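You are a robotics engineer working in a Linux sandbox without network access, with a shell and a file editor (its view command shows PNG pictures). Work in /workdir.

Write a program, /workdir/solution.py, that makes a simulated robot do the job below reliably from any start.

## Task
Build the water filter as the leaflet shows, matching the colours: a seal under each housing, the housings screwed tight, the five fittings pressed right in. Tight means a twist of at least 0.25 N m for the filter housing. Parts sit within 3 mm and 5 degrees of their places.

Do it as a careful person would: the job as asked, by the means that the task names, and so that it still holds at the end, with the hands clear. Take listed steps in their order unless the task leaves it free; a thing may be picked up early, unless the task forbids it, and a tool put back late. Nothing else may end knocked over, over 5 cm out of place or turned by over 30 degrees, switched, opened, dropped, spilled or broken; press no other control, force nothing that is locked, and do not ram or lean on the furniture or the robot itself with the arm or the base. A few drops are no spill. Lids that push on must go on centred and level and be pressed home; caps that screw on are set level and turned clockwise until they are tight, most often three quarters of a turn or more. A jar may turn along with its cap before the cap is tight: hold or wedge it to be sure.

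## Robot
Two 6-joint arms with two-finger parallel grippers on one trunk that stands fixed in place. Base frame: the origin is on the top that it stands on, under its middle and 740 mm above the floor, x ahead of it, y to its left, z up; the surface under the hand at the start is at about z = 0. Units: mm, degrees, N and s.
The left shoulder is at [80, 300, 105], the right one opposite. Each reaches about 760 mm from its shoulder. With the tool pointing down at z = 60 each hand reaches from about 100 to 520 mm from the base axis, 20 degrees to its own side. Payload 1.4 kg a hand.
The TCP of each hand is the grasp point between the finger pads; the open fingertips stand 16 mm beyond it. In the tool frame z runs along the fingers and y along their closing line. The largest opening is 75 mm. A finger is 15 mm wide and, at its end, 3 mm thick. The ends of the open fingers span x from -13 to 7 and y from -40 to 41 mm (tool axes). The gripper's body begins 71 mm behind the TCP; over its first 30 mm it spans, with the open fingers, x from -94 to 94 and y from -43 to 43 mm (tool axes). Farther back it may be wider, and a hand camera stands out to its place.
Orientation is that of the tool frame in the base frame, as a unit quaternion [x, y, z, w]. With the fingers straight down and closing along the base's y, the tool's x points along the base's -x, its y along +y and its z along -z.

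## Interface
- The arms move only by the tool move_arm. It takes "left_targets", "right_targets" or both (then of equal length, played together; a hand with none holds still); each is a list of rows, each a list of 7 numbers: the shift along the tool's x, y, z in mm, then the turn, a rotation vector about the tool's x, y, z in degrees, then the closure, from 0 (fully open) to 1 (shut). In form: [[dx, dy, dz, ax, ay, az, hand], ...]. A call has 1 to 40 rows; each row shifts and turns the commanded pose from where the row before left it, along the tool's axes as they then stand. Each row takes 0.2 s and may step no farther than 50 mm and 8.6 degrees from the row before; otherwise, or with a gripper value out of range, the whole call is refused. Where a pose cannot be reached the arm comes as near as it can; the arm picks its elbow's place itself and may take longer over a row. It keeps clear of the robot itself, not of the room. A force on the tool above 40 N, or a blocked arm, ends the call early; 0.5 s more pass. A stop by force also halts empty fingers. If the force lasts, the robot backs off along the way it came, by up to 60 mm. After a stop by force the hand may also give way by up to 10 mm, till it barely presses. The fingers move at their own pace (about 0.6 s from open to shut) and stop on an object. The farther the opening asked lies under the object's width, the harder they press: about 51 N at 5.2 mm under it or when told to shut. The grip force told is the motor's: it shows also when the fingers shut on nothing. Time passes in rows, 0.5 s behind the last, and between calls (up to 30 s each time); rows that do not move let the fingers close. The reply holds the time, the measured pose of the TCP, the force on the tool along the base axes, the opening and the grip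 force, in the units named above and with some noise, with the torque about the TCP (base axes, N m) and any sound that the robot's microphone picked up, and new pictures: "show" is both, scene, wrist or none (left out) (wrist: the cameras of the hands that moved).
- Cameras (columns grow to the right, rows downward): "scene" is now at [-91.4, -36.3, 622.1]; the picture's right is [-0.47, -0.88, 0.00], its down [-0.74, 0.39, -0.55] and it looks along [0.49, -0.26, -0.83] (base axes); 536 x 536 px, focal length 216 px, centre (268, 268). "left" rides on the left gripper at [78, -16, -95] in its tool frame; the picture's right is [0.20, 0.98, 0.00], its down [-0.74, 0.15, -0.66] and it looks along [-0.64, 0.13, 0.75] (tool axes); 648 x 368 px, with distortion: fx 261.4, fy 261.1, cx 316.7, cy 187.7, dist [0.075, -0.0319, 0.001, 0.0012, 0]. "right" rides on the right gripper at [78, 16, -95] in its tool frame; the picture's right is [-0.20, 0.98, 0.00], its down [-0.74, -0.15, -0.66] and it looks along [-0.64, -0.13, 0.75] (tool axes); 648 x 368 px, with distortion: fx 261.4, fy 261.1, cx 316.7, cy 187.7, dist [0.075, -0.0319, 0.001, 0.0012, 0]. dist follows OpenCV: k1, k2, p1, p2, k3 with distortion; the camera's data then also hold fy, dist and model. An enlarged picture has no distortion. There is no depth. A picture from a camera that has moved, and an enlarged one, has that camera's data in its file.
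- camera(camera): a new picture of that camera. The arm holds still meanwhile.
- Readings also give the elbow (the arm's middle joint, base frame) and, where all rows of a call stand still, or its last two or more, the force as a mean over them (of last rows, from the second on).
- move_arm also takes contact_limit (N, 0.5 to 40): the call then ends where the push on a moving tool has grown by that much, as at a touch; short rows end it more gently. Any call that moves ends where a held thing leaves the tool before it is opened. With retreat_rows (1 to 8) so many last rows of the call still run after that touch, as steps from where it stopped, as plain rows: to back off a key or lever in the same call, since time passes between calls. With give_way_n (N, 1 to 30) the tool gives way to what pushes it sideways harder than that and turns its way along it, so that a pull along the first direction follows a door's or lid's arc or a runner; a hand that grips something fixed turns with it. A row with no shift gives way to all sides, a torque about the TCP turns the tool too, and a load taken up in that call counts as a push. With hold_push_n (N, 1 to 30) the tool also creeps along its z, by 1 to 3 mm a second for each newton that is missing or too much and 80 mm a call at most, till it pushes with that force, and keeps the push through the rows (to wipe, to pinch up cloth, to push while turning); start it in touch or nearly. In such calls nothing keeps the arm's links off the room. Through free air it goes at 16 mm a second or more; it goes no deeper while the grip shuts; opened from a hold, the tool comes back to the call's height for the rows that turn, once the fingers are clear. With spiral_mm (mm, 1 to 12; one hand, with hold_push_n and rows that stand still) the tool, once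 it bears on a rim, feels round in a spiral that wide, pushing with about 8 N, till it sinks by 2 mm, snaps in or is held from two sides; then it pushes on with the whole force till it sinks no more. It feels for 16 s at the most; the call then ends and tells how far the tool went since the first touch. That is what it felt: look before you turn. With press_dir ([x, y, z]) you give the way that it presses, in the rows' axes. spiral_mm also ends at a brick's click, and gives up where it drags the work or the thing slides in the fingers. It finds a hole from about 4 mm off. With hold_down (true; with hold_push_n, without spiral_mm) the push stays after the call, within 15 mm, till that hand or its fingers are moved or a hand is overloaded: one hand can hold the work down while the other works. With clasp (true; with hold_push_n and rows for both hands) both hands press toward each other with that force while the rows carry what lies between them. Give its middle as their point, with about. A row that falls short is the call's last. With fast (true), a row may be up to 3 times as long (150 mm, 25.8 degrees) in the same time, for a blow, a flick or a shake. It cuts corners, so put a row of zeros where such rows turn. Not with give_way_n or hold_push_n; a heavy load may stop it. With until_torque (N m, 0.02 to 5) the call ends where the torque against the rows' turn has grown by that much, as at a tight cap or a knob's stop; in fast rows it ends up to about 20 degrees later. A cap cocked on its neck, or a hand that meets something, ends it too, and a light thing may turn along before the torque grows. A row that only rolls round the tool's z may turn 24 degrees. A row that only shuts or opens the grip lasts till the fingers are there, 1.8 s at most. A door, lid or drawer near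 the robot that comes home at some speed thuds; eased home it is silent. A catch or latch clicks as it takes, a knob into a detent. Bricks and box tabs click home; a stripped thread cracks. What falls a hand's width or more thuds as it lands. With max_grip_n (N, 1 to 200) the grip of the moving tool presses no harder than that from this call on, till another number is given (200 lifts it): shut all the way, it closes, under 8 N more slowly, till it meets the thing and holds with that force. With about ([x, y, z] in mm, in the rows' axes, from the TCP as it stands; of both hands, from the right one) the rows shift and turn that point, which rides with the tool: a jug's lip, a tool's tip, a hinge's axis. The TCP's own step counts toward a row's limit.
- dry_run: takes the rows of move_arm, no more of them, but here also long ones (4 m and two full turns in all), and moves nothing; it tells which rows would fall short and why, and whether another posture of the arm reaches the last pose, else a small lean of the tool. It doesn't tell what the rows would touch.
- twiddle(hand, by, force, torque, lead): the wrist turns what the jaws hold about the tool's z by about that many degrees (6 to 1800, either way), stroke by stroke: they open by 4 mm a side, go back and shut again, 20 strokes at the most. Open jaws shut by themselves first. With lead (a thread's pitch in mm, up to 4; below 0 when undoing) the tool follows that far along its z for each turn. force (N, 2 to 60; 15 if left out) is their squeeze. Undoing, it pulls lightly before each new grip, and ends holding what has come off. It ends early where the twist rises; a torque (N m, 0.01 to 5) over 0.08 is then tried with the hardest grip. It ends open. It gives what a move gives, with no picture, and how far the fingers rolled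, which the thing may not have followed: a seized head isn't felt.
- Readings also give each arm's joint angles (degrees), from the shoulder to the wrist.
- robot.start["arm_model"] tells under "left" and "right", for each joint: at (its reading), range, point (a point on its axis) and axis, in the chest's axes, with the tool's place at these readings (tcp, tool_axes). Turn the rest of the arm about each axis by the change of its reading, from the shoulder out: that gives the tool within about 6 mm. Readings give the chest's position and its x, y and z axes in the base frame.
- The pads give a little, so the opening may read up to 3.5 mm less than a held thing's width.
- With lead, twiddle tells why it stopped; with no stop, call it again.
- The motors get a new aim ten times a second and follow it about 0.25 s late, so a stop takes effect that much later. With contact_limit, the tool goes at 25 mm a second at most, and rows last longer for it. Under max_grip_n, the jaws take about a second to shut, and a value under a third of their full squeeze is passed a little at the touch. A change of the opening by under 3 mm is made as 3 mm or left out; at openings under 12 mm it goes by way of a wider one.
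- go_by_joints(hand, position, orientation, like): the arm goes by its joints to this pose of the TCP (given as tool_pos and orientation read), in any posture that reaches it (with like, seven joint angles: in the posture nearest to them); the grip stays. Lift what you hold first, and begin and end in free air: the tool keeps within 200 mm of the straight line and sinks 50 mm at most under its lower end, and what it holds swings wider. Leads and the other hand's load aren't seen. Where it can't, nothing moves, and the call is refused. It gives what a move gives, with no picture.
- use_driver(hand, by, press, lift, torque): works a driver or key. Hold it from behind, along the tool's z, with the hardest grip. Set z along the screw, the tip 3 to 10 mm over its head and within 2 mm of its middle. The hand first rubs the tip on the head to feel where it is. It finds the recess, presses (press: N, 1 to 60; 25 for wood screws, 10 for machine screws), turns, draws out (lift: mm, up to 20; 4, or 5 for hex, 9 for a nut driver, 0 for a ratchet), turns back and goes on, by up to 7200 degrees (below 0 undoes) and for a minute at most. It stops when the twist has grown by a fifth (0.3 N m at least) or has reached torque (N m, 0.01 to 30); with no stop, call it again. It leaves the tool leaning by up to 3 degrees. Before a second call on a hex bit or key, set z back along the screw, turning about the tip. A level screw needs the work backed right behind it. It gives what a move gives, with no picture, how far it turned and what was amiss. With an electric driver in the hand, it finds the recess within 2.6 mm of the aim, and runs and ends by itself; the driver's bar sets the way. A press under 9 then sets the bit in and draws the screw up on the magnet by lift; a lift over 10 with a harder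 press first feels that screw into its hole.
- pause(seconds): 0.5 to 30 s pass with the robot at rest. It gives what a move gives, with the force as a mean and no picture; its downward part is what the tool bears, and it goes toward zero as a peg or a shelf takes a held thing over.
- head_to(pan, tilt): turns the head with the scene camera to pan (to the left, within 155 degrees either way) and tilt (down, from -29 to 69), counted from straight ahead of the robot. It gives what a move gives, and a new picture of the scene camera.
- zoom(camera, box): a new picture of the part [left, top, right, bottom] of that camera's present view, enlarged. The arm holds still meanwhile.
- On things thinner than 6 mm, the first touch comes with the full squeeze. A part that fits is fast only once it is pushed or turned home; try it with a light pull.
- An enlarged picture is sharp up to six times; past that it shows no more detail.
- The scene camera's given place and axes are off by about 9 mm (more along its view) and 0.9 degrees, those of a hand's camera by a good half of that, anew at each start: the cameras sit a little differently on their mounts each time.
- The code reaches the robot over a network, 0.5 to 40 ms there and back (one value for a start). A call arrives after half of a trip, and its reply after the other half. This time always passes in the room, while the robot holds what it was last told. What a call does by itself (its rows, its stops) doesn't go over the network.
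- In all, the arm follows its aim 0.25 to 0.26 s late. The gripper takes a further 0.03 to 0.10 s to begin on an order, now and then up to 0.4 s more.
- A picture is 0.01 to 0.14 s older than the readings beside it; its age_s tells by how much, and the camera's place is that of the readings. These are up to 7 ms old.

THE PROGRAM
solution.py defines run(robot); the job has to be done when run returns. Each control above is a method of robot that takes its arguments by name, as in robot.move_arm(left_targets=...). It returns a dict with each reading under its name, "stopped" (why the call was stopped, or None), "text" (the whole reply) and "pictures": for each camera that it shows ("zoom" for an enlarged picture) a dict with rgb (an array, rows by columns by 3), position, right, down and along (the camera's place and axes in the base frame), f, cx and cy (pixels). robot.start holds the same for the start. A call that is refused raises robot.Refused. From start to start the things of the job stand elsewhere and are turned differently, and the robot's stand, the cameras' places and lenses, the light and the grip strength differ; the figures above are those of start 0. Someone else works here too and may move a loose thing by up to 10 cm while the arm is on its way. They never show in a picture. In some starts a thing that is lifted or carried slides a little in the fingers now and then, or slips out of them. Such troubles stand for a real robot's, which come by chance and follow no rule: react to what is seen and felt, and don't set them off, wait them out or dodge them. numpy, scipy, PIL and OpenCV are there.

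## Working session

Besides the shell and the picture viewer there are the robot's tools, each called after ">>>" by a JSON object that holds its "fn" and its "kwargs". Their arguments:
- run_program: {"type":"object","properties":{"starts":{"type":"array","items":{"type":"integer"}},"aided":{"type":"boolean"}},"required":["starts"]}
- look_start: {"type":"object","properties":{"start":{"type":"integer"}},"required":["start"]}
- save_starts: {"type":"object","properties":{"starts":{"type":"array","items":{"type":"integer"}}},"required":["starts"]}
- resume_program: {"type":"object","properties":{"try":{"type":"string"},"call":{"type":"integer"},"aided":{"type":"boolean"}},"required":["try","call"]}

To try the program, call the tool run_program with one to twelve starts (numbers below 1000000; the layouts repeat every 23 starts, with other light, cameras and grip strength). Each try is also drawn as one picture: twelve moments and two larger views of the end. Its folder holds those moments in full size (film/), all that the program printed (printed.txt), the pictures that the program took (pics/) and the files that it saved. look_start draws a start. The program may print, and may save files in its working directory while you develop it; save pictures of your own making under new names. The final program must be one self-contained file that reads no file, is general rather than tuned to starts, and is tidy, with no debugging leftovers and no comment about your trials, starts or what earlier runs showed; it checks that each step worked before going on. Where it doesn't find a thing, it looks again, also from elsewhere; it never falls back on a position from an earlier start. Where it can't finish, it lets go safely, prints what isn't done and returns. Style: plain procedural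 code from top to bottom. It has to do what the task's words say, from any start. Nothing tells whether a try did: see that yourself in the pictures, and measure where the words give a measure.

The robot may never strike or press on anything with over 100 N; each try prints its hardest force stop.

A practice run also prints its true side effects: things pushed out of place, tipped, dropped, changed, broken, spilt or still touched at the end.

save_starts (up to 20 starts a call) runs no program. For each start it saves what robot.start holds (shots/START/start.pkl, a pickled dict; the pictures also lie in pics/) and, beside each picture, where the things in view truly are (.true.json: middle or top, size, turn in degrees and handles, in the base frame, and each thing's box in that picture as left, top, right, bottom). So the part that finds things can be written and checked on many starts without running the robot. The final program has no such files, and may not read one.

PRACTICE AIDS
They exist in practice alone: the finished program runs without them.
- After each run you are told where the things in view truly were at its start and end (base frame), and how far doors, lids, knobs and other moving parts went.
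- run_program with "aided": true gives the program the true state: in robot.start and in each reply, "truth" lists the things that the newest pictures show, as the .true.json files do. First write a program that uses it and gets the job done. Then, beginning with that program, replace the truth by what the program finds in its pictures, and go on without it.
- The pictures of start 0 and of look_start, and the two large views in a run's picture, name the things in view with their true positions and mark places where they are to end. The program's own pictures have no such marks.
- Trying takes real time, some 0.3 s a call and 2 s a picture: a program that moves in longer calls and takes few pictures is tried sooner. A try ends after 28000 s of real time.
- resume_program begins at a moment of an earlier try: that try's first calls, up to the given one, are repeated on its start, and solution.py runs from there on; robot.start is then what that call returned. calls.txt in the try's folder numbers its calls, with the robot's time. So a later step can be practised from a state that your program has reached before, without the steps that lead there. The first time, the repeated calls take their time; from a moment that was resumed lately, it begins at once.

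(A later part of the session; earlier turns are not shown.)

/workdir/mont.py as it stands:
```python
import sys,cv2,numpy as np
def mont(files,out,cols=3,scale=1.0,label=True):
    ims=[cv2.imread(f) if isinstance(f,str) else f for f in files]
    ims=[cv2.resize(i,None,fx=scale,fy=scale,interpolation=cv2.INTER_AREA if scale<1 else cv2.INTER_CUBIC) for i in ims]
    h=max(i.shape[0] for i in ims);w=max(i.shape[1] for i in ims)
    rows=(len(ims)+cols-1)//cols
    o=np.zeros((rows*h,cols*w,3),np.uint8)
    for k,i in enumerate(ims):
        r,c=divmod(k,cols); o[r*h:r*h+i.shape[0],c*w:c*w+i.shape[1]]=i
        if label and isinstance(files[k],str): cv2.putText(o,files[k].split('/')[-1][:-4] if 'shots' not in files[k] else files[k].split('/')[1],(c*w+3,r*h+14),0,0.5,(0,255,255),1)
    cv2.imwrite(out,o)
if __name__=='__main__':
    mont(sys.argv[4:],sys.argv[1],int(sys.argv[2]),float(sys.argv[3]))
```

```bash
cd /workdir; cat src/e_paths.py src/f_motion.py
```

```text
# ---------------------------------------------------------------- keeping clear

CELL = 4.
CELLS = np.stack(np.meshgrid(np.arange(-100, 800, CELL), np.arange(-900, 800, CELL), 0, indexing='ij'), -1)[:, :, 0]
SWEEP = np.array([400, 400, 350, 250, 200, 130])  # how far the hand goes for each radian of a joint
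ROOMY = 26


def other_hand(hand):
    return 'left' if hand == 'right' else 'right'


def obstacles(hand, but=()):
    """The solids that this arm must keep off: the fixtures, the things on the table and the other arm."""
    other = other_hand(hand)
    centres, radii = body_balls(other, now.arms[other].q, np.r_[hand_balls(other, 75)[-len(PALM):], [(-15, 0, -25, 55)]])
    return (FIXTURES + solids_of('base', now.base) + [(shift(*c), np.array([r])) for c, r in zip(centres, radii)]
            + [solid for thing in now.things if thing.pose is not None and not any(thing is it for it in but)
               for solid in solids_of(thing.kind, thing.pose)])


def gaps(centres, radii, solids):
    """For each set of balls, the least gap to the room and the solids; gaps over ROOMY are not told apart."""
    points, r = centres.reshape(-1, 3), np.resize(radii, centres.shape[:-1]).ravel()
    x, y, z = points.T.copy()
    gap = np.minimum(y - now.wall, ROOMY + r)
    for top, lean, field in now.fields:
        i = np.clip((x - lean * z - CELLS[0, 0, 0]) / CELL + .5, 0, field.shape[0] - 1).astype(int)
        j = np.clip((y - CELLS[0, 0, 1]) / CELL + .5, 0, field.shape[1] - 1).astype(int)
        gap = np.minimum(gap, np.sqrt(field[i, j] ** 2 + np.maximum(z - top, 0) ** 2))
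    gap -= r
    low, high = (points - r[:, None]).min(0) - ROOMY, (points + r[:, None]).max(0) + ROOMY
    for T, half in solids:
        extent = abs(T[:3, :3]) @ half[[0, -2 % len(half), -1]]
        if (T[:3, 3] + extent > low).all() and (T[:3, 3] - extent < high).all():
            near = np.nonzero(abs(z - T[2, 3]) - r < extent[2] + ROOMY)[0]
            for k, along in enumerate((x, y)):
                near = near[abs(along[near] - T[k, 3]) - r[near] < extent[k] + ROOMY]
            gap[near] = np.minimum(gap[near], distance((T, half), points[near]) - r[near])
    return gap.reshape(centres.shape[:-1]).min(-1)


def clearance(hand, q, balls, solids):
    """For each posture: the gap to all obstacles and the height above the table, as two columns."""
    centres, radii = body_balls(hand, q, balls)
    palm = slice(2 * len(FINGER), 2 * len(FINGER) + len(PALM))
    own = np.r_[0:2 * len(FINGER):9, palm, palm.stop:len(balls):6]
    shoulder = slice(len(balls), len(balls) + 5)
    apart = size(centres[:, own, None] - centres[:, None, shoulder]) - radii[own, None] - radii[shoulder]
    keep = np.r_[:len(balls), len(balls) + 2:len(radii)]
    return np.c_[np.minimum(gaps(centres[:, keep], radii[keep], solids), apart.min((1, 2))), (centres[..., 2] - radii).min(1)]


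def between(a, b, step):
    return a + (b - a) * np.linspace(0, 1, 2 + int(size((b - a) * SWEEP) / step))[1:, None]


def way_out(hand, q, balls, solids):
    """Short steps that lead from the posture q back and up, out of a narrow place."""
    path, gap = [q], clearance(hand, q[None], balls, solids)[0, 0]
    while gap < ROOMY - 1 and len(path) < 9:
        here = forward(hand, path[-1])
        poses = raised(here, RNG.uniform(0, 9, 80)) @ twist(RNG.normal([0, 0, -5, 0, 0, 0], [4, 3, 5, .015, .04, .015], (80, 6)))
        steps, room = inverse(hand, poses)
        found = clearance(hand, steps, balls, solids).min(1)
        gain = found + (poses[:, :3, 3] - here[:3, 3]) @ (UP - here[:3, 2]) / 8 + np.minimum(room, 8 * DEG) / DEG
        gain[(room < DEG) | (found < gap - 1)] = -np.inf
        if np.isinf(gain.max()):
            break
        path.append(steps[gain.argmax()])
        gap = found[gain.argmax()]
    return path


def route(hand, start, goal, balls, solids):
    """Postures that lead from start to goal, high and well clear except near the two ends; None if there is no way."""
    leaving, arriving = way_out(hand, start, balls, solids), way_out(hand, goal, balls, solids)
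    ends = start, goal = np.array([leaving[-1], arriving[-1]])
    at_ends = clearance(hand, ends, balls, solids)
    for wanted, slope in (((ROOMY - 1, 115), (.12, .35)), ((18, 50), (.06, .15)), ((10, 20), (.02, .05))):
        def free(q):
            away = size((q[:, None] - ends) * SWEEP)[..., None]
            need = np.minimum(wanted, (at_ends - 2 + away * slope).min(1))
            reachable = inverse(hand, forward(hand, q))
            return ((clearance(hand, q, balls, solids) >= need).all(1) & (size(reachable[0] - q) < .01)
                    & (reachable[1] > np.minimum(3 * DEG, away.min((1, 2)) / 2000)))

        share = np.clip(RNG.uniform(-.6, 1.6, (260, 1)), 0, 1)
        nodes, lift = start + share * (goal - start), RNG.random((260, 1))
        nodes += lift * ((PARK - nodes) * [0, 1, 1, 1, .3, 0] + RNG.normal(0, .3, nodes.shape) * RNG.random((260, 1)))
        nodes = np.r_[ends, nodes[free(nodes)]]
        lengths, checked = size((nodes[:, None] - nodes) * SWEEP) + 25, set()
        for _ in range(120):
            cost, before = dijkstra(lengths, indices=1, return_predecessors=True)
            if np.isinf(cost[0]):
                break
            chain = [0]
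            while chain[-1] != 1:
                chain.append(before[chain[-1]])
            for a, b in zip(chain, chain[1:]):
                if (a, b) not in checked and not free(between(nodes[a], nodes[b], 14)).all():
                    lengths[a, b] = lengths[b, a] = 0
                    break
                checked.add((a, b))
            else:
                return np.array(leaving[1:] + list(nodes[chain[1:-1]]) + arriving[::-1])
    return None


def viewpoints(hand, spot, near, far, steep, gap):
    """Postures from which the hand's camera sees a spot from above, between two distances, with a gap all round."""
    count = 6000
    around, tilt = RNG.uniform(0, 2 * np.pi, count), np.arccos(RNG.uniform(np.cos(steep), 1, count))
    camera = (shift(*spot) @ turn(2, around) @ turn(1, np.pi - tilt) @ shift(0, 0, -RNG.uniform(near, far, count))
              @ turn(2, RNG.uniform(0, 2 * np.pi, count)) @ turn(0, RNG.uniform(-.25, -.08, count)))
    q, room = inverse(hand, camera @ inv(now.arms[hand].eye))
    q = q[room > 8 * DEG][:400]
    if len(q):
        balls = carried(hand) + [0, 0, 0, max(gap - 20, 0)]
        q = q[clearance(hand, q, balls, obstacles(hand)).min(1) > min(gap, 20)]
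    return q


# ---------------------------------------------------------------- moving the soft arms

FRICTION = np.radians([.3, .6, .5, .65, .45, .4])  # how far each joint stays behind its aim
STIFFNESS = np.array([80, 80, 80, 10, 10, 10.])  # N m for each radian
# How the true joints differ from their readings: offset, bending under load and play; then the camera's own error.
MODEL = np.r_[np.zeros(6), np.radians([0, .06, .08, .45, .7, .7, -.1, -.05, 0, 0, -.04, -.04]), np.zeros(6)]
MODEL_SPREAD = np.r_[np.radians([2] * 6 + [.01, .08, .1, .3, .3, .4] + [.08] * 6), 3, 3, 3, np.radians([.4] * 3)]


def pose_of(reply, hand):
    T = shift(*reply[hand + '_tool_pos'])
    T[:3, :3] = Rotation.from_quat(reply[hand + '_orientation']).as_matrix()
    return T


def misreading(hand, q, way, model):
    return model[..., :6] + model[..., 6:12] * gravity_load(hand, q) + model[..., 12:18] * way


def take_readings(reply):
    for hand, arm in now.arms.items():
        if hand + '_tool_pos' in reply:
            read = inverse(hand, pose_of(reply, hand))[0]
            arm.went = np.where(abs(read - arm.read) > .2 * DEG, arm.way, arm.went)
            arm.read, arm.q = read, read + misreading(hand, read, arm.went, arm.model)
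            arm.tool, arm.opening = forward(hand, arm.q), reply[hand + '_opening']
            arm.force, arm.torque = np.array(reply[hand + '_ft_force']), np.array(reply[hand + '_wrist_torque'])


def order(name, **args):
    reply = getattr(now.robot, name)(**args)
    now.log.append((name, args, {k: v for k, v in reply.items() if k != 'pictures'}))  #dbg
    take_readings(reply)
    return reply


def wake(robot):
    now.robot, now.arms, now.things = robot, {}, []
    now.log, now.notes = [], []  #dbg
    for hand in SIDE:
        T = pose_of(robot.start, hand)
        pictures = robot.start['pictures']
        raw = pictures[hand] if hand in pictures else robot.camera(camera=hand)['pictures'][hand]
        q, eye = inverse(hand, T)[0], inv(T) @ camera_pose(raw)
        now.arms[hand] = SimpleNamespace(read=q, aim=q, sag=np.zeros(6), way=np.zeros(6), went=np.zeros(6), closure=0.,
                                         model=MODEL, told_eye=eye, eye=eye, held=None, in_hand=None, off_centre=0.)
    take_readings(robot.start)


def rows_for(hand, aims, pace):
    """Rows that take the commanded pose through the aims, about pace mm at a time, starting and ending gently."""
    fine = [now.arms[hand].aim]
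    for aim in aims:
        fine += list(between(fine[-1], aim, pace))
    fine = np.array(fine)
    steps = np.unique(np.r_[np.arange(len(fine)), np.array([.35, len(fine) - 1.35])[:2 * (pace > 15)]])
    poses = forward(hand, np.stack([np.interp(steps, np.arange(len(fine)), joint) for joint in fine.T], -1))
    rows = []
    for a, b in zip(poses, poses[1:]):
        step = untwist(inv(a) @ b)
        count = int(max(size(step[:3]) / 48, size(step[3:]) / (8.3 * DEG))) + 1
        for k in range(count):
            rows.append([*step[:3] @ twist(step * k / count)[:3, :3] / count, *step[3:] / DEG / count])
    return rows


def send(hand, rows, **options):
    """Plays rows; after a stop the commanded pose is no longer known and is taken from the readings."""
    arm = now.arms[hand]
    for k in range(0, len(rows), 40):
        reply = order('move_arm', **{hand + '_targets': [[*map(float, row), arm.closure] for row in rows[k:k + 40]]}, **options)
        if reply['stopped'] or 'out of reach' in reply['text']:
            print('STOP', len(now.log), reply['stopped'], reply['text'][-300:] if not reply['stopped'] else '')  #dbg
            arm.aim, arm.lost = arm.read, True
            return reply['stopped'] or 'out of reach'
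    return None


def resync(hand):
    """Gives the arm, in free air, a commanded pose that is known exactly."""
    arm = now.arms[hand]
    T = forward(hand, arm.read)
    try:
        order('go_by_joints', hand=hand, position=T[:3, 3].tolist(), orientation=Rotation.from_matrix(T[:3, :3]).as_quat().tolist())
    except now.robot.Refused:
        return
    arm.aim, arm.sag, arm.lost = inverse(hand, T)[0], np.zeros(6), False


def drive(hand, postures, pace=40, push=np.zeros(6), still=1, **options):
    """Takes the true arm through the postures, with its sag and friction allowed for; push is added at the end."""
    arm, aims = now.arms[hand], []
    for before, q in zip([arm.q, *postures], postures):
        arm.way = np.where(abs(q - before) > .12 * DEG, np.sign(q - before), arm.way)
        aims.append(q - misreading(hand, q, arm.way, arm.model) + arm.sag + FRICTION * arm.way)
    aims[-1] = aims[-1] + push
    rows = rows_for(hand, aims, pace) + [[0] * 6] * still
    arm.aim = aims[-1]
    stopped = send(hand, rows, **options)
    now.notes.append(('drive', hand, len(now.log), postures[-1], arm.q, aims[-1], arm.read, arm.way, postures[-1] - before))  #dbg
    return stopped


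def learn_sag(hand, q, gain):
    """Adds what the arm is short of q to its allowance for sag; False where it is held up by something."""
    arm = now.arms[hand]
    free = size(arm.tool[:3, 3] - forward(hand, q)[:3, 3]) < 9 and size(arm.force) < 9
    if free:
        arm.sag = np.clip(arm.sag + gain * (q - arm.q), -1.2 * DEG, 1.2 * DEG)
    return free


def pinpoint(hand, goal, onward, point, tolerance):
    """Brings a point of the tool exactly to its place, with each joint last moving as it will on the way onward."""
    arm = now.arms[hand]
    q, further = inverse(hand, np.array([goal, onward]))[0]
    way = np.where(abs(further - q) > .15 * DEG, np.sign(further - q), np.where(arm.way, arm.way, 1))
    run_up = q - way * np.radians([.8, .8, .8, 1.2, 1.2, 1.2]) - (further - q) * 6 / size(onward[:3, 3] - goal[:3, 3])
    for _ in range(4):
        if drive(hand, [run_up, (run_up + q) / 2, q], 9, still=2) or not learn_sag(hand, q, .85):
            return False
        print('  pin', len(now.log), apply(arm.tool, point) - apply(goal, point), (arm.q - q) / DEG, way)  #dbg
        if size((apply(arm.tool, point) - apply(goal, point)) * [1, 1, .4]) < tolerance:
            break
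    return True


def line(hand, start, goal, step=6):
    """The postures along a straight move of the tool."""
    move = untwist(inv(start) @ goal)
    count = int(max(size(move[:3]) / step, size(move[3:]) * 200 / step)) + 1
    return inverse(hand, start @ twist(np.linspace(0, 1, count + 1)[1:, None] * move))[0]


def carried(hand):
    """The balls of the hand as it is now, with points on what it holds."""
    arm = now.arms[hand]
    balls = hand_balls(hand, max(arm.opening, 75 * (1 - arm.closure)))
    if arm.held is None:
        return balls
    points = apply(arm.in_hand, SHAPES[arm.held.kind]['dots'])
    return np.r_[balls, np.c_[points, np.ones(len(points))]]


def travel(hand, goal):
    """Goes to a posture round all obstacles; tells whether it got there."""
    now.arms[hand].sag = now.arms[hand].sag / 2
    path = route(hand, now.arms[hand].q, goal, carried(hand), obstacles(hand))
    return path is not None and not drive(hand, path)


def grip(hand, opening, **options):
    now.arms[hand].closure = float(np.clip(1 - opening / 75, 0, 1))
    return send(hand, [[0] * 6], **options)


def look(hand):
    """A picture from the hand's camera, with the fingers entered as hiding what lies behind them."""
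    arm = now.arms[hand]
    raw = order('camera', camera=hand)['pictures'][hand]
    p = picture(raw)
    p['pose'] = arm.tool @ arm.eye
    faces = apply(inv(arm.eye), hand_faces(arm.opening))
    p['screens'].append(screen(p, faces))
    for uv in pixel(p, faces[faces[..., 2].min(1) > 5]):
        cv2.fillConvexPoly(p['known'], np.round(uv).astype(np.int32), 1)
    p['known'] &= p['label'] == COLOURS.index('black')
    now.notes.append(('look', hand, len(now.log), p['pose'], arm.eye, arm.opening, arm.held and arm.held.kind, arm.in_hand, dict(raw, rgb=0)))  #dbg
    return p
```

```bash
cd /workdir; cat src/g_survey.py src/h_calibrate.py src/i_grasps.py src/j_handling.py
```

```text
# ---------------------------------------------------------------- surveying the table

WANTED = {'rack': 1, 'board': 1, 'seal': 3, 'yellow': 1, 'orange': 1, 'housing': 3, 'black': 1,
          'knob': 1, 'bung': 1, 'elbow': 1, 'gauge': 1}
SURE = .52


def account_for(p, kind, T):
    """Enters a thing into a picture, as something that is explained and that hides what lies behind it."""
    faces = apply(inv(p['pose']) @ T, SHAPES[kind]['faces'])
    p['screens'].append(screen(p, faces))
    if kind not in ('rack', 'board'):
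        for uv in pixel(p, faces[faces[..., 2].min(1) > 15]):
            cv2.fillConvexPoly(p['known'], np.round(uv).astype(np.int32), 1)


def mask_robot(p, hands, margin):
    """Marks the robot's black and white parts as explained, and gives its whole shadow."""
    shadow = np.zeros_like(p['known'])
    for hand in hands:
        centres, radii = body_balls(hand, now.arms[hand].q, hand_balls(hand, 75))
        cover(p, centres, radii + margin, shadow)
    cover_solids(p, FIXTURES, margin, shadow)
    p['known'] |= shadow * np.isin(p['label'], (COLOURS.index('black'), COLOURS.index('white')))
    return shadow


def floors_of(kind):
    return {'seal': (16,), 'spout': (5,)}.get(kind, (0,))


def middle(thing):
    return apply(thing.pose, SHAPES[thing.kind]['centre'])


def sunk(thing):
    """Whether the thing would lie inside the base, the rack or the board."""
    solids = [solids_of(it.kind, it.pose)[0] for it in now.things if it.kind in ('rack', 'board')] + solids_of('base', now.base)
    return SHAPES[thing.kind]['grips'] and min(distance(solid, middle(thing)) for solid in solids) < 3


def find_things(p, near, within):
    """Adds the things still missing that the picture shows; gives the spots of doubtful ones."""
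    doubts = []
    for kind, count in WANTED.items():
        have = [thing for thing in now.things if thing.kind == kind]
        if len(have) == count:
            continue
        for score, T in detect(kind, p, near, within, floors_of(kind), 5 + 5 * count):
            thing = SimpleNamespace(kind=kind, pose=T, seat=None)
            if len(have) == count or sunk(thing) or any(size(middle(thing) - middle(other)) < 45 for other in have):
                continue
            if score > SURE:
                have.append(thing)
                now.things.append(thing)
                account_for(p, kind, T)
            elif score > .3:
                doubts.append((kind, middle(thing)))
    return doubts


def disc(radius):
    return cv2.getStructuringElement(cv2.MORPH_ELLIPSE, (2 * radius + 1, 2 * radius + 1))


def map_room(p):
    """Maps the wall on the right, the leaflets and the low clutter, and notes what the robot hides."""
    def seen_at(mask, z):
        uv = pixel(p, apply(inv(p['pose']), CELLS + [0, 0, z]))
        return labels(dict(mask=mask.astype(np.uint8)), uv, 'mask')

    def field(cells):
        return cv2.distanceTransform(1 - cells.astype(np.uint8), cv2.DIST_L2, 5).clip(0, 999) * CELL

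    explained = p['shadow'].copy()
    cover_solids(p, solids_of('base', now.base) + [s for t in now.things for s in solids_of(t.kind, t.pose)], 9, explained)
    table = np.isin(p['label'], (COLOURS.index('table'), COLOURS.index('clear')))
    white = cv2.morphologyEx(seen_at((p['label'] == COLOURS.index('white')) > explained, 0), cv2.MORPH_OPEN, disc(1))
    _, groups, stats, _ = cv2.connectedComponentsWithStats(cv2.morphologyEx(white, cv2.MORPH_CLOSE, disc(2)))
    tall = (groups > 0) & (stats[groups, 4] * CELL ** 2 > 3e4) & (CELLS[..., 0] > 150)
    free = cv2.morphologyEx(seen_at(table, 0), cv2.MORPH_OPEN, disc(2))
    _, groups, stats, _ = cv2.connectedComponentsWithStats(free)
    rows = ((groups > 0) & (stats[groups, 4] * CELL ** 2 > 1e4))[(CELLS[:, 0, 0] > 150) & (CELLS[:, 0, 0] < 650)]
    now.wall = np.quantile(CELLS[0, rows.argmax(1), 1], .25)
    tall = cv2.morphologyEx(np.uint8(tall & (CELLS[..., 1] > now.wall + 40)), cv2.MORPH_CLOSE, disc(10)) | (CELLS[..., 0] > 740)
    other = ~table > explained
    low = seen_at(other, 0) & (field(tall) > 12) & (CELLS[..., 1] > now.wall + 20) & (CELLS[..., 0] > 100)
    low = cv2.morphologyEx(np.uint8(low), cv2.MORPH_OPEN, disc(1))
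    other = cv2.morphologyEx(np.uint8(~table), cv2.MORPH_CLOSE, disc(int(p['f'] / 90)))
    now.fields = [(450, .6, field(tall))]
    for top in (25, 50, 85):
        now.fields.append((top, 0, field(low)))
        low = low & seen_at(other, top) & seen_at(other, top - 12)
    now.unseen = seen_at(explained, 10)


def mosaic():
    """The table as the scene camera sees it, put together from pictures enlarged four times."""
    raw = order('camera', camera='scene')['pictures']['scene']
    whole, side = picture(raw), len(raw['rgb'])
    corners = [(20, 330, 0), (20, -680, 0), (680, 420, 0), (680, -680, 0), (560, 0, 130), (300, 420, 0)]
    uv = pixel(whole, apply(inv(whole['pose']), corners))
    counts = np.minimum(np.ceil(np.ptp(uv, axis=0) / (side // 4) - .15), 4).astype(int)
    left, top = np.clip((uv.min(0) + uv.max(0) - counts * (side // 4)) / 2, 0, side - counts * (side // 4)).astype(int).tolist()
    rgb = np.zeros((counts[1] * side, counts[0] * side, 3), np.uint8)
    for i, j in np.ndindex(*counts):
        u, v = left + i * (side // 4), top + j * (side // 4)
        tile = order('zoom', camera='scene', box=[u, v, u + side // 4, v + side // 4])['pictures']['zoom']['rgb']
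        gain = raw['rgb'][v:v + side // 4, u:u + side // 4].mean((0, 1)) / tile.mean((0, 1))
        rgb[j * side:(j + 1) * side, i * side:(i + 1) * side] = np.clip(cv2.resize(tile, (side, side)) * gain, 0, 255)
    return picture(dict(raw, rgb=rgb, f=raw['f'] * 4, cx=(raw['cx'] - left) * 4, cy=(raw['cy'] - top) * 4))


def survey():
    """Raises the arms out of the view, finds the base and the things round it and maps the room."""
    for hand in SIDE:
        resync(hand)
        drive(hand, [PARK])
    for pan, tilt in ((-15, 56), (-30, 50), (0, 62)):
        order('head_to', pan=pan, tilt=tilt)
        scene = mosaic()
        found = detect('base', scene, np.array([280, -150]), 500, loose=6)
        if found and found[0][0] > SURE:
            now.base = levelled(found[0][1])
            scene['pose'] = now.base @ inv(found[0][1]) @ scene['pose']
            scene['shadow'] = mask_robot(scene, SIDE, 3)
            account_for(scene, 'base', now.base)
            scene['doubts'] = find_things(scene, now.base[:3, 3], 520)
            map_room(scene)
            return scene
    return None


# ---------------------------------------------------------------- finding out where the hands truly are

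def sight_base(p, unsure):
    """The base's pose in a hand picture, in the camera's frame, with its score and information."""
    m, view = SHAPES['base'], inv(p['pose'])
    spread = np.array([3, 3, 3, .6, .6, .6]) * unsure
    T, score, info = track(m, view @ now.base, p, [8, 5, 3, 2, 1.2], belief(now.base, m['centre'], spread))
    if score < .55:
        for _, S in detect('base', p, apply(now.base, m['anchor']), 130, loose=8)[:1]:
            again = track(m, view @ S, p, [5, 3, 2, 1.2], belief(S, m['centre'], spread * [9, 9, 1, 1, 1, 9]))
            T, score, info = max((T, score, info), again, key=lambda fit: fit[1])
    now.notes.append(('fit', len(now.log), 'base', T, score))  #dbg
    return T, score, info


def fit_arms(sightings, first):
    """Fits the models of both arms and the base's place to all sightings of the base."""
    spread = np.r_[MODEL_SPREAD, MODEL_SPREAD, 12, 12, .5, .001, .001, 1.2 * DEG]

    def misses(x):
        v, out = x * spread, [x]
        for k, hand in enumerate(SIDE):
            if sightings[hand]:
                read, way, seen, weight = (np.array(column) for column in zip(*sightings[hand]))
                model = MODEL + v[..., None, 24 * k:24 * k + 24]
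                camera = forward(hand, read + misreading(hand, read, way, model)) @ now.arms[hand].told_eye @ twist(model[..., 18:])
                miss = untwist(inv(camera @ seen) @ first @ twist(v[..., None, 48:]))
                out.append((weight @ miss[..., None]).reshape(x.shape[:-1] + (-1,)))
        return np.concatenate(out, -1)

    fit = least_squares(misses, np.zeros(54), lambda x: (misses(x + 1e-4 * np.eye(54)) - misses(x)).T / 1e-4,
                        loss='soft_l1', f_scale=2, max_nfev=25)
    v = fit.x * spread
    now.base = levelled(first @ twist(v[48:]))
    for k, (hand, arm) in enumerate(now.arms.items()):
        arm.model = MODEL + v[24 * k:24 * k + 24]
        arm.eye = arm.told_eye @ twist(arm.model[18:])
        arm.q = arm.read + misreading(hand, arm.read, arm.went, arm.model)
        arm.tool = forward(hand, arm.q)
    now.notes.append(('arms', fit.cost, v, fit.fun[54:]))  #dbg


def calibrate(scene):
    """Looks at the base from many postures of each arm; what the scene camera placed follows the base's correction."""
    sightings, first = {hand: [] for hand in SIDE}, now.base
    for hand, arm in now.arms.items():
        for far in (270, 380, 520):
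            choice = viewpoints(hand, apply(now.base, (0, 0, 40)), far - 110, far, 50 * DEG, 60)
            if len(choice) > 40:
                break
        visited = [np.median(choice, 0)] if len(choice) else []
        while len(visited) <= min(12, len(choice)) and len(sightings[hand]) < 8:
            apart = np.min([size((choice - q) * [3, 1.5, 1.5, 1, 1, .7]) for q in visited], 0)
            visited.append(choice[apart.argmin() if len(visited) == 1 else (apart - .25 * size(choice - arm.q)).argmax()])
            if travel(hand, visited[-1]):
                T, score, info = sight_base(look(hand), 6 if len(sightings[hand]) < 3 else 2)
                print(hand, 'view', len(now.log), f'{score:.2f}', untwist(inv(now.base) @ arm.tool @ arm.eye @ T) * [1, 1, 1, 57, 57, 57])  #dbg
                if score > .5:
                    doubt = 2 * np.linalg.inv(info + 1e-6 * np.eye(6)) + np.diag([.5] * 3 + [.1 * DEG] * 3) ** 2
                    sightings[hand].append((arm.read, arm.went, T, np.linalg.cholesky(np.linalg.inv(doubt)).T))
                    fit_arms(sightings, first)
        arm.usable = len(sightings[hand]) >= 4
        travel(hand, PARK)
    correction = now.base @ inv(first)
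    scene['pose'] = correction @ scene['pose']
    for thing in now.things:
        thing.pose = correction @ thing.pose


# ---------------------------------------------------------------- choosing how to hold a thing

SPINS = turn(2, np.arange(24) * 15 * DEG)
LEANS = np.arange(-100, 101, 10) * DEG
BACK_OFF = 48


def all_grasps(kind):
    """The tool poses in the thing's own frame that keep the hand off it, with their widths and costs."""
    m, found = SHAPES[kind], []
    for width, heights, depths, spin, aside in m['grips']:
        balls = hand_balls('right', min(width + 16, 75))
        for height, depth, lean in [(h, d, lean) for h in heights for d in depths for lean in LEANS]:
            G = turn(2, spin * DEG) @ shift(0, aside, height) @ turn(1, np.pi + lean) @ shift(0, 0, -depth)
            if min((distance(solid, apply(G, balls[:, :3])) - balls[:, 3]).min() for solid in m['solids']) > 4:
                found.append((G, width, .06 * depth + .01 * abs(height - m['centre'][2])))
    return [np.array(column) for column in zip(*found)]


GRASPS = {kind: all_grasps(kind) for kind in SHAPES if SHAPES[kind]['grips']}


def backed_off(tool, far=BACK_OFF):
    away = far * unit(UP - tool[..., :3, 2])
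    return shift(away[..., 0], away[..., 1], away[..., 2]) @ tool


def rate(hand, tools, opening, rise, solids):
    """What it costs to have the tool at these poses, to rise from there and to back off; inf where it cannot."""
    poses = np.stack([tools, raised(tools, rise), backed_off(tools), backed_off(tools, 20), raised(tools, rise / 2)])
    q, room = inverse(hand, poses)
    balls = hand_balls(hand, min(opening, 75))
    room, gap = room.min(0), np.full(len(tools), -1.)
    ok = np.nonzero(room > 3 * DEG)[0]
    ok = ok[(tools[ok, 2, :3] @ balls[:, :3].T + tools[ok, 2, 3:] - balls[:, 3]).min(1, initial=99) > 1]
    gap[ok] = ROOMY
    for postures in q[:4 + (rise > 50)]:
        if len(ok):
            gap[ok] = np.minimum(gap[ok], clearance(hand, postures[ok], balls, solids)[:, 0])
            ok = ok[gap[ok] > 2]
    cost = (np.maximum(14 - gap, 0) / 5) ** 2 + (np.maximum(14 * DEG - room, 0) / (8 * DEG)) ** 2
    return np.where(gap > 2, cost, np.inf)


def rate_holds(hand, kind, poses, spare, rise, solids, wanted=True):
    """The cost of each grasp (columns) of a thing at each of the poses (rows)."""
    tools, widths, _ = GRASPS[kind]
    cost = np.full((len(poses), len(tools)), np.inf)
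    for width in np.unique(widths[wanted]):
        some = (widths == width) & wanted
        cost[:, some] = rate(hand, (poses[:, None] @ tools[some]).reshape(-1, 4, 4), width + spare, rise, solids).reshape(len(poses), -1)
    return cost


def spins_of(kind):
    return SPINS if SHAPES[kind]['round'] else SPINS[:1]


def rate_picks(hand, thing, pose=None, wanted=True):
    poses = (thing.pose if pose is None else pose) @ spins_of(thing.kind)
    return rate_holds(hand, thing.kind, poses, 15, 25, obstacles(hand, [thing]), wanted) + GRASPS[thing.kind][2]


def rate_seats(hand, thing, seat, wanted=True):
    poses = now.base @ seat.pose @ shift(0, 0, seat.short) @ SPINS
    cost = rate_holds(hand, thing.kind, poses, 8, seat.rise - seat.short, obstacles(hand, [thing]), wanted)
    if not SHAPES[thing.kind]['round']:
        cost[1:] += 4
    return cost


# ---------------------------------------------------------------- picking and placing

def seat_for(kind, colour=None):
    """Where a thing goes on the base, how far above that it is brought in, and how far above it may be let go."""
    if kind in SOCKETS:
        return SimpleNamespace(pose=SOCKETS[kind][0] @ shift(0, 0, SOCKET_TOP - 15), rise=22, short=5)
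    rise, short = {'seal': (31, 7), 'housing': (104, 10)}.get(kind, (31, 0))
    return SimpleNamespace(pose=NECKS[colour] @ shift(0, 0, DECK), rise=rise, short=short)


def enter_others(p, but=None):
    for thing in now.things:
        if thing is not but and thing.pose is not None and size(middle(thing) - p['pose'][:3, 3]) < 420:
            p['screens'].append(screen(p, apply(inv(p['pose']) @ thing.pose, SHAPES[thing.kind]['faces'])))


def sight_held(hand, p, spread=(2, 2.5, 2, 1, 3, 1)):
    """Finds the held thing in its hand's picture, and enters it as hiding what lies behind."""
    arm = now.arms[hand]
    m = SHAPES[arm.held.kind]
    T, score, _ = track(m, inv(arm.eye) @ arm.in_hand, p, [6, 4, 2.5, 1.5, 1], belief(arm.in_hand, m['centre'], spread, m['round']))
    print('  held', len(now.log), f'{score:.2f}', untwist(arm.eye @ T @ inv(arm.in_hand)) * [1, 1, 1, 57, 57, 57])  #dbg
    now.notes.append(('fit', len(now.log), arm.held.kind, T, score))  #dbg
    if score > .3:
        arm.in_hand = arm.eye @ T
    p['screens'].append(screen(p, apply(inv(arm.eye) @ arm.in_hand, m['faces'])))
    return score


def approach(hand, tool, pace=12, tolerance=1.6):
    """Goes straight to a tool pose and makes up for what the soft joints leave."""
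    arm = now.arms[hand]
    for _ in range(3):
        path = line(hand, arm.tool, tool)
        if drive(hand, path, pace, still=2):
            return False
        print('  app', len(now.log), arm.tool[:3, 3] - tool[:3, 3], (arm.q - path[-1]) / DEG, arm.force)  #dbg
        if size(arm.tool[:3, 3] - tool[:3, 3]) < tolerance:
            break
        if not learn_sag(hand, path[-1], .5):
            return False
    return True


def take(hand, thing, spin, grasp, force):
    """Grips a thing that has just been sighted and lifts it; tells whether it is held."""
    arm, G, width = now.arms[hand], GRASPS[thing.kind][0][grasp], GRASPS[thing.kind][1][grasp]
    tool = thing.pose @ spin @ G @ shift(0, -arm.off_centre, 0)
    approach(hand, backed_off(tool, 25), 20, 99)
    approach(hand, tool)
    grip(hand, 0, max_grip_n=force)
    off = untwist(inv(arm.tool) @ tool)
    arm.held, arm.in_hand, thing.pose = thing, twist(off * [1, 0, 1, 0, 1, 0]) @ shift(0, arm.off_centre, 0) @ inv(G), None
    print('  grip', len(now.log), arm.opening, width)  #dbg
    drive(hand, line(hand, arm.tool, raised(arm.tool, 28)), 12)
    return abs(arm.opening - width) < 6


def local_base(p):
    """Where the base lies as this hand's picture has it."""
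    T, score, _ = sight_base(p, 1)
    print('  base', len(now.log), f'{score:.2f}', untwist(inv(now.base) @ p['pose'] @ T) * [1, 1, 1, 57, 57, 57])  #dbg
    return p['pose'] @ T if score > .4 else now.base
```

```bash
cd /workdir; cat dev/debug.py dev/M.py dev/fake.py dev/truth.py dev/fits.py; for f in x1 x2 x3 t3 t7; do echo "--- $f"; cat /tmp/$f.py; done; ls runs shots
```

```text
import pickle, time, traceback
cv2.setNumThreads(1)
np.set_printoptions(precision=2, suppress=True, linewidth=200)


def state():
    return pickle.dumps({k: v for k, v in vars(now).items() if k not in ('robot', 'log', 'notes', 'scene')})


def checkpoint(name=''):
    n = len(now.log)
    open(f'state_{n}.pkl', 'wb').write(state())
    print('== checkpoint', n, name, 'cpu %.0f' % time.process_time(), flush=True)


def dump():
    pickle.dump((now.log, now.notes), open('log.pkl', 'wb'))


def restore(robot, path):
    vars(now).update(pickle.load(open(path, 'rb')))
    now.robot, now.notes = robot, []
    now.log = [None] * int(path.split('_')[-1][:-4])
    take_readings(robot.start)
import sys,glob,pickle,time,json;sys.path.insert(0,'/workdir')
for _f in sorted(glob.glob('/workdir/src/*.py')): exec(compile(open(_f).read(),_f,'exec'))
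from mont import mont
np.set_printoptions(precision=2,suppress=True,linewidth=200)
def runlog(d): return pickle.load(open(d+'/log.pkl','rb'))
def runpic(d,L,i,cam):
    p=dict(L[i][2]['pictures'][cam]);f=f'{d}/pics/{i:03d}_{cam}.png';p['rgb']=cv2.imread(f)[...,::-1].copy();return p
def old_survey(d):
    L=runlog(d);sc=runpic(d,L,2,'scene');n=[i for i,l in enumerate(L) if l[0]=='camera'][0]
    big=cv2.resize(sc['rgb'],None,fx=4,fy=4,interpolation=cv2.INTER_CUBIC)
    for i in range(3,n):
        u,v=L[i][1]['box'][:2];t=runpic(d,L,i,'zoom')['rgb'];o=big[4*v:4*v+536,4*u:4*u+536];o[:]=np.clip(t*(o.mean((0,1))/t.mean((0,1))),0,255)
    b=np.array([L[i][1]['box'] for i in range(3,n)])*4;u,v=b[:,:2].min(0);U,V=b[:,2:].max(0)
    return dict(sc,rgb=big[v:V,u:U].copy(),f=sc['f']*4,cx=sc['cx']*4-u,cy=sc['cy']*4-v),L[n][2]['truth']
SURV=sorted(glob.glob('/workdir/runs/00[89]_start*'))
KIND={'filter base':'base','seal ring':'seal','sediment cartridge':'yellow','carbon cartridge':'black','resin cartridge':'orange','filter housing':'housing','inlet elbow':'elbow','pressure gauge':'gauge','drain bung':'bung','tap knob':'knob','swan spout':'spout'}
def show(p,g=1.4): return np.clip(p['image'][...,::-1]*g,0,255).astype(np.uint8)
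def paint(im,p,m,Tc,col=(0,255,255),z=1,screens=()):
    c=outline(m,Tc,p,600)
    for u in (pixel(p,apply(Tc,c['points']))+.5)*z-.5: cv2.circle(im,tuple(np.round(u).astype(int).tolist()),1 if z>1 else 0,col,-1)
def crop(p,m,Tc,n=260,screens=(),pad=1.4):
    uv=pixel(p,apply(Tc,m['faces'].reshape(-1,3)));w=min(np.ptp(uv,axis=0).max()*pad,700);c=(uv.min(0)+uv.max(0))/2;z=n/w
    A=np.array([[z,0,n/2-z*c[0]],[0,z,n/2-z*c[1]]]);im=cv2.warpAffine(show(p),A,(n,n),flags=cv2.INTER_CUBIC)
    for u in pixel(p,apply(Tc,outline(m,Tc,p,150)['points'])): cv2.circle(im,tuple(np.round(A@np.r_[u,1]).astype(int).tolist()),1,(0,255,255),-1)
    return im
PAL=np.array([(150,120,90),(255,255,255),(0,0,0),(0,0,220),(0,130,255),(0,230,230),(90,150,190),(0,170,0),(255,50,0),(255,200,120)],np.uint8)
def load(path):
    vars(now).update(pickle.load(open(path,'rb')));now.log=[];now.notes=[]
def looks_of(run):
    d=glob.glob(f'/workdir/runs/{run}*')[0];log,notes=pickle.load(open(d+'/log.pkl','rb'))
    looks=[n for n in notes if n[0]=='look'];files=sorted(glob.glob(d+'/pics/*_right.png')+glob.glob(d+'/pics/*_left.png'),key=lambda f:int(f.split('/')[-1].split('_')[0]))[-len(looks):]
    for n,fn in zip(looks,files):
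        p=picture(dict(n[8],rgb=cv2.imread(fn)[...,::-1].copy()));p['screens'].append(screen(p,apply(inv(n[4]),hand_faces(n[5]))));p['pose']=n[3];p['n']=n[2];p['note']=n
        yield p
def sheet(ims,k):
    ims=list(ims);ims+=[ims[0]*0]*(-len(ims)%k);cv2.imwrite('/tmp/a.png',np.vstack([np.hstack(ims[i:i+k]) for i in range(0,len(ims),k)]))
# kinematic stand-in for the robot, to try planning code offline
class Fake:
    def __init__(s):
        s.C={h:forward(h,np.radians([0,25,-15,80,0,0])) for h in SIDE};s.o={h:75. for h in SIDE};s.rows=0
        eye=lambda h:twist([78,16*SIDE[h],-95,0,0,0])@twist([0,0,0,-.51,-.63,1.69] if h=='right' else [0,0,0,-.63,-.42,1.32])
        s.start=s.reply();s.start['pictures']={}
        for h in SIDE:
            R=np.array([[-.2*SIDE[h],.98,0],[-.74,-.15*SIDE[h],-.66],[-.64,-.13*SIDE[h],.75]]).T;T=s.C[h]@shift(78,16*SIDE[h],-95);R=T[:3,:3]@R
            s.start['pictures'][h]=dict(position=T[:3,3],right=R[:,0],down=R[:,1],along=R[:,2])
    def reply(s):
        r=dict(stopped=None,text='',pictures={})
        for h,T in s.C.items(): r.update({h+'_tool_pos':T[:3,3],h+'_orientation':Rotation.from_matrix(T[:3,:3]).as_quat(),h+'_opening':s.o[h],h+'_ft_force':[0,0,0],h+'_wrist_torque':[0,0,0]})
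        return r
    def move_arm(s,**k):
        for h in SIDE:
            for r in k.get(h+'_targets',[]):
                assert size(np.array(r[:3]))<=50 and size(np.array(r[3:6]))<=8.6
                s.C[h]=s.C[h]@twist(np.r_[r[:3],np.radians(r[3:6])]);s.o[h]=75*(1-r[6]);s.rows+=1
        return s.reply()
def fake_world(w):
    wake(Fake());arms=now.arms;vars(now).update({k:v for k,v in pickle.loads(pickle.dumps(w)).items() if k!='arms'});now.arms=arms
    for h in SIDE: now.arms[h].usable=True;drive(h,[PARK])
import json,glob
def truth(s):
    out=[]
    for f in sorted(glob.glob(f'/workdir/shots/{s}/pics/*.true.json')):
        for t in json.load(open(f))['things']:
            if not any(o['name']==t['name'] and o['centre']==t['centre'] for o in out): out.append(t)
    return out
if __name__=='__main__':
  for s in range(23):
    T=truth(s);o=f'{s:2d} '
    for n,k in [('filter base','B'),('inlet elbow','E'),('drain bung','b'),('tap knob','K'),('gauge','G'),('swan spout','S'),('filter housing','H'),('cartridge','C')]:
        for t in T:
            if n in t['name']: o+='%s(%d,%d%s) '%(k,t['centre'][0],t['centre'][1],',%d'%t['yaw'] if k=='B' or (k=='H' and t['tilt']==90) else '')
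    print(o)
# usage: fits.py RUN [from to] : the hand pictures with the fitted outlines
exec(open('/workdir/dev/M.py').read())
d=glob.glob(f'/workdir/runs/{sys.argv[1]}*')[0];log,notes=pickle.load(open(d+'/log.pkl','rb'))
sel=[int(a) for a in sys.argv[2:]];ims=[]
def rawpic(d,h,i):
    j=json.load(open(f'{d}/pics/{i:03d}_{h}.json'));return j
looks=[n for n in notes if n[0]=='look'];files=sorted(glob.glob(d+'/pics/*_right.png')+glob.glob(d+'/pics/*_left.png'),key=lambda f:int(f.split('/')[-1].split('_')[0]))[-len(looks):]
for n,fn in zip(looks,files):
    if (len(sel)==2 and not sel[0]<=n[2]<=sel[1]) or (len(sel) not in (0,2) and n[2] not in sel): continue
    h,i=n[1:3];p=picture(dict(n[8],rgb=cv2.imread(fn)[...,::-1].copy()))
    p['screens'].append(screen(p,apply(inv(n[4]),hand_faces(n[5]))))
    im=show(p,1.25);txt=str(i)
    for f in notes:
        if f[0]=='fit' and f[1]==i: paint(im,p,SHAPES[f[2]],f[3],(0,255,0) if f[2]=='base' else (0,255,255));txt+=f' {f[2]} {f[4]:.2f}'
    cv2.putText(im,txt,(5,20),0,.6,(0,0,255),2);ims.append(im)
ims=ims[:12];k=2 if len(ims)<5 else 3;ims+=[ims[0]*0]*(-len(ims)%k)
im=np.vstack([np.hstack(ims[i:i+k]) for i in range(0,len(ims),k)])
cv2.imwrite('/tmp/a.png',cv2.resize(im,None,fx=1.4,fy=1.4) if k==2 else im)
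--- x1
def run(robot):
    try:
        wake(robot); scene=survey(); checkpoint('survey')
        print([t.kind for t in now.things])
        calibrate(scene); map_room(scene); checkpoint('calibrated')
        print(now.notes[-2:][0][:2] if 0 else [n for n in now.notes if n[0]=='fit'][-1][1])
        for h,a in now.arms.items(): print(h,a.model[:18]/DEG,a.model[18:21],a.model[21:]/DEG)
        print('base',now.base[:2,3],untwist(now.base)[5]/DEG)
    finally: dump()
--- x2
def plan(thing,seat):
    best=(np.inf,)
    for h in SIDE:
        a=rate_picks(h,thing);b=rate_seats(h,thing,seat,np.isfinite(a.min(0)));c=a.min(0)+b.min(0);g=c.argmin()
        if c[g]<best[0]: best=(c[g],h,g,SPINS[a[:,g].argmin()],SPINS[b[:,g].argmin()])
    return best
def fetch(thing,seat,force):
    c,h,g,s0,s1=plan(thing,seat);arm=now.arms[h];G=GRASPS[thing.kind][0][g];w=GRASPS[thing.kind][1][g]
    print('PLAN',thing.kind,c,h,'lean',np.degrees(np.arctan2(G[2,0],-G[2,2])),inv(G)[:3,3])
    grip(h,min(w+15,75),max_grip_n=200)
    assert travel(h,inverse(h,backed_off(thing.pose@s0@G))[0])
    p=look(h);enter_others(p,thing);sc,T=settle(thing.kind,thing.pose,p,[10,6,4,2.5,1.5,1]);print('  seen',len(now.log),sc,apply(T,SHAPES[thing.kind]['centre'])-middle(thing),apply(T,SHAPES[thing.kind]['centre']))
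    now.notes.append(('fit',len(now.log),thing.kind,inv(p['pose'])@T,sc))
    thing.pose=T;take(h,thing,s0,g,force);sight_held(h,look(h))
    return h,s1
def over(h,seat,s1,height,tol=.6):
    arm=now.arms[h]
    assert travel(h,inverse(h,now.base@seat.pose@shift(0,0,seat.rise+6)@s1@inv(arm.in_hand))[0])
    for k in range(3):
        p=look(h);enter_others(p);sight_held(h,p);B=local_base(p)
        e=untwist(inv(B@seat.pose@s1)@arm.tool@arm.in_hand);print('  OFF',e[:3],e[3:]/DEG)
        if k and size(e[:2])<tol or k==2: break
        goal=B@seat.pose@shift(0,0,height)@s1@inv(arm.in_hand)
        pinpoint(h,goal,raised(goal,-12),arm.in_hand[:3,3],tol)
    return B
def lower(h,B,seat,s1,heights):
    arm=now.arms[h]
    for z in heights:
        st=drive(h,line(h,arm.tool,B@seat.pose@shift(0,0,z)@s1@inv(arm.in_hand),3),6,still=3)
        e=untwist(inv(B@seat.pose@s1)@arm.tool@arm.in_hand);print('  low',len(now.log),z,e[:3],e[3:]/DEG,arm.force,st)
def let_go(h,spare=8):
    arm=now.arms[h];t=arm.held;t.pose=arm.tool@arm.in_hand
    grip(h,min(75,max(arm.opening+spare+3,14)),max_grip_n=200);arm.held=None
    drive(h,line(h,arm.tool,backed_off(arm.tool)),12)
    p=look(h);enter_others(p,t);B=local_base(p);return t,p,B
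def check(t,p,B,seat,z=0):
    T0=B@seat.pose@shift(0,0,z);sc,T=settle(t.kind,T0,p,[6,4,2.5,1.5,1],(2,2,6,4,4,90));e=untwist(inv(B@seat.pose)@T);print('  SEATED',len(now.log),sc,e[:3],e[3:]/DEG)
    now.notes.append(('fit',len(now.log),t.kind,inv(p['pose'])@T,sc));t.pose=now.base@inv(B)@T;t.seat=seat
--- x3
def run(robot):
    restore(robot,'/workdir/runs/018_start1/state_105.pkl')
    try:
        for kind in ('bung','elbow'):
            seat=seat_for(kind);t=[t for t in now.things if t.kind==kind][0]
            if np.isinf(plan(t,seat)[0]): print('no plan',kind);continue
            h,s1=fetch(t,seat,30);checkpoint('held');arm=now.arms[h]
            B=over(h,seat,s1,20,.5);checkpoint('over');lower(h,B,seat,s1,(16,13,10,7,4));look(h)
            for F in (3,6,10,15,20,26):
                q=inverse(h,B@seat.pose@s1@inv(arm.in_hand))[0];pt=(B@seat.pose)[:3,3]
                st=drive(h,[q],4,push=jacobian(h,q,pt)@[0,0,-F,0,0,0]/STIFFNESS,still=3)
                e=untwist(inv(B@seat.pose@s1)@arm.tool@arm.in_hand);print('  push',len(now.log),F,e[:3],e[3:]/DEG,arm.force,st,now.log[-1][2]['text'].split('head pan')[1][22:])
            look(h);drive(h,[q],4)
            t,p,B=let_go(h,12);check(t,p,B,seat,0);checkpoint(kind)
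    finally: dump()
--- t3
exec(open('dev/M.py').read())
cv2.setNumThreads(1)
S=pickle.load(open('/tmp/surv.pkl','rb'));W=[]
for d,raw,tr in S[int(sys.argv[1])::2]:
    t0=time.time();p=picture(raw);o=d[-12:]+' '
    now.arms={h:SimpleNamespace(q=PARK) for h in SIDE};now.things=[]
    sc,T=detect('base',p,np.array([280,-200]),400,loose=3)[0]
    now.base=B=levelled(T);p['pose']=B@inv(T)@p['pose'];p["shadow"]=mask_robot(p,SIDE,3)
    tb=[t for t in tr if t['name']=='filter base'][0];D=shift(*tb['centre'][:2],0)@turn(2,tb['yaw']*DEG)@inv(B)
    account_for(p,'base',B);db=find_things(p,B[:3,3],520);map_room(p)
    for t in now.things:
        e=[size(apply(D,middle(t))-u['centre']) for u in tr if KIND.get(u['name'])==t.kind]
        if e and min(e)>(9 if t.kind=='elbow' else 4.5): o+=f' {t.kind}/{min(e):.0f}'
    o+=' MISSING '+str([k for k,n in WANTED.items() if sum(t.kind==k for t in now.things)<n])+f' wall {apply(D,[400,now.wall,0])[1]:.0f} D {untwist(D)[[0,1]]} {time.time()-t0:.1f}s'
    print(o,[(k,c[:2].round()) for k,c in db if sum(t.kind==k for t in now.things)<WANTED[k]],flush=True)
    top=labels(dict(a=show(p)[...,0]),pixel(p,apply(inv(p['pose']),CELLS)),'a');im=np.dstack([top]*3)
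    for k,col in enumerate([(255,0,255),(0,255,0),(0,255,255),(0,0,255)]): im[now.fields[k][2]==0]=im[now.fields[k][2]==0]//2+np.array(col,np.uint8)//2
    im[:,abs(CELLS[0,:,1]-now.wall)<2.1]=(255,255,0)
    for t in now.things: cv2.circle(im,tuple(((middle(t)[:2]-CELLS[0,0,:2])/CELL)[::-1].astype(int).tolist()),3,(255,128,0),-1)
    cv2.imwrite(f'/tmp/m_{d[-12:].split("start")[1]}.png',im[::-1,::-1][:,50:-30])
    W.append((d,dict(vars(now)),tr,D))
pickle.dump(W,open(f'/tmp/world{sys.argv[1]}.pkl','wb'))
--- t7
exec(open('/workdir/dev/M.py').read())
T=shift(240.5,-351.5,75)@turn(2,-99*DEG)@shift(0,27.5,-69);m=SHAPES['spout'];ims=[]
for run in ('011_start1','018','020','022','023'):
    for p in looks_of(run):
        Tc=inv(p['pose'])@T;c=outline(m,Tc,p)
        if c['share']>.8 and Tc[2,3]<380 and len(c['points'])>50:
            sc,S=settle('spout',T,p,[10,6,4,2.5,1.5,1],(50,50,1,4,4,90));print(run,p['n'],int(Tc[2,3]),'%.2f'%sc,S[:3,3],untwist(S)[3:]/DEG)
            ims.append(crop(p,m,inv(p['pose'])@S,380,pad=1.15))
sheet(ims[:10],5)
runs:
002_start1
004_start1
005_start1
006_start1
007_start1
008_start0
008_start13
008_start2
008_start4
009_start1
009_start10
009_start12
009_start14
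009_start17
009_start19
009_start20
009_start22
009_start3
009_start8
010_start13
011_start0
011_start1
011_start13
012_start1
013_start1
014_start1
015_start1
016_start1
017_start1
018_start1
019_start1
020_start1
021_start1
022_start1
023_start1

shots:
0
1
10
11
12
13
14
15
16
17
18
19
2
20
21
22
23
24
25
3
4
5
6
7
8
9
```

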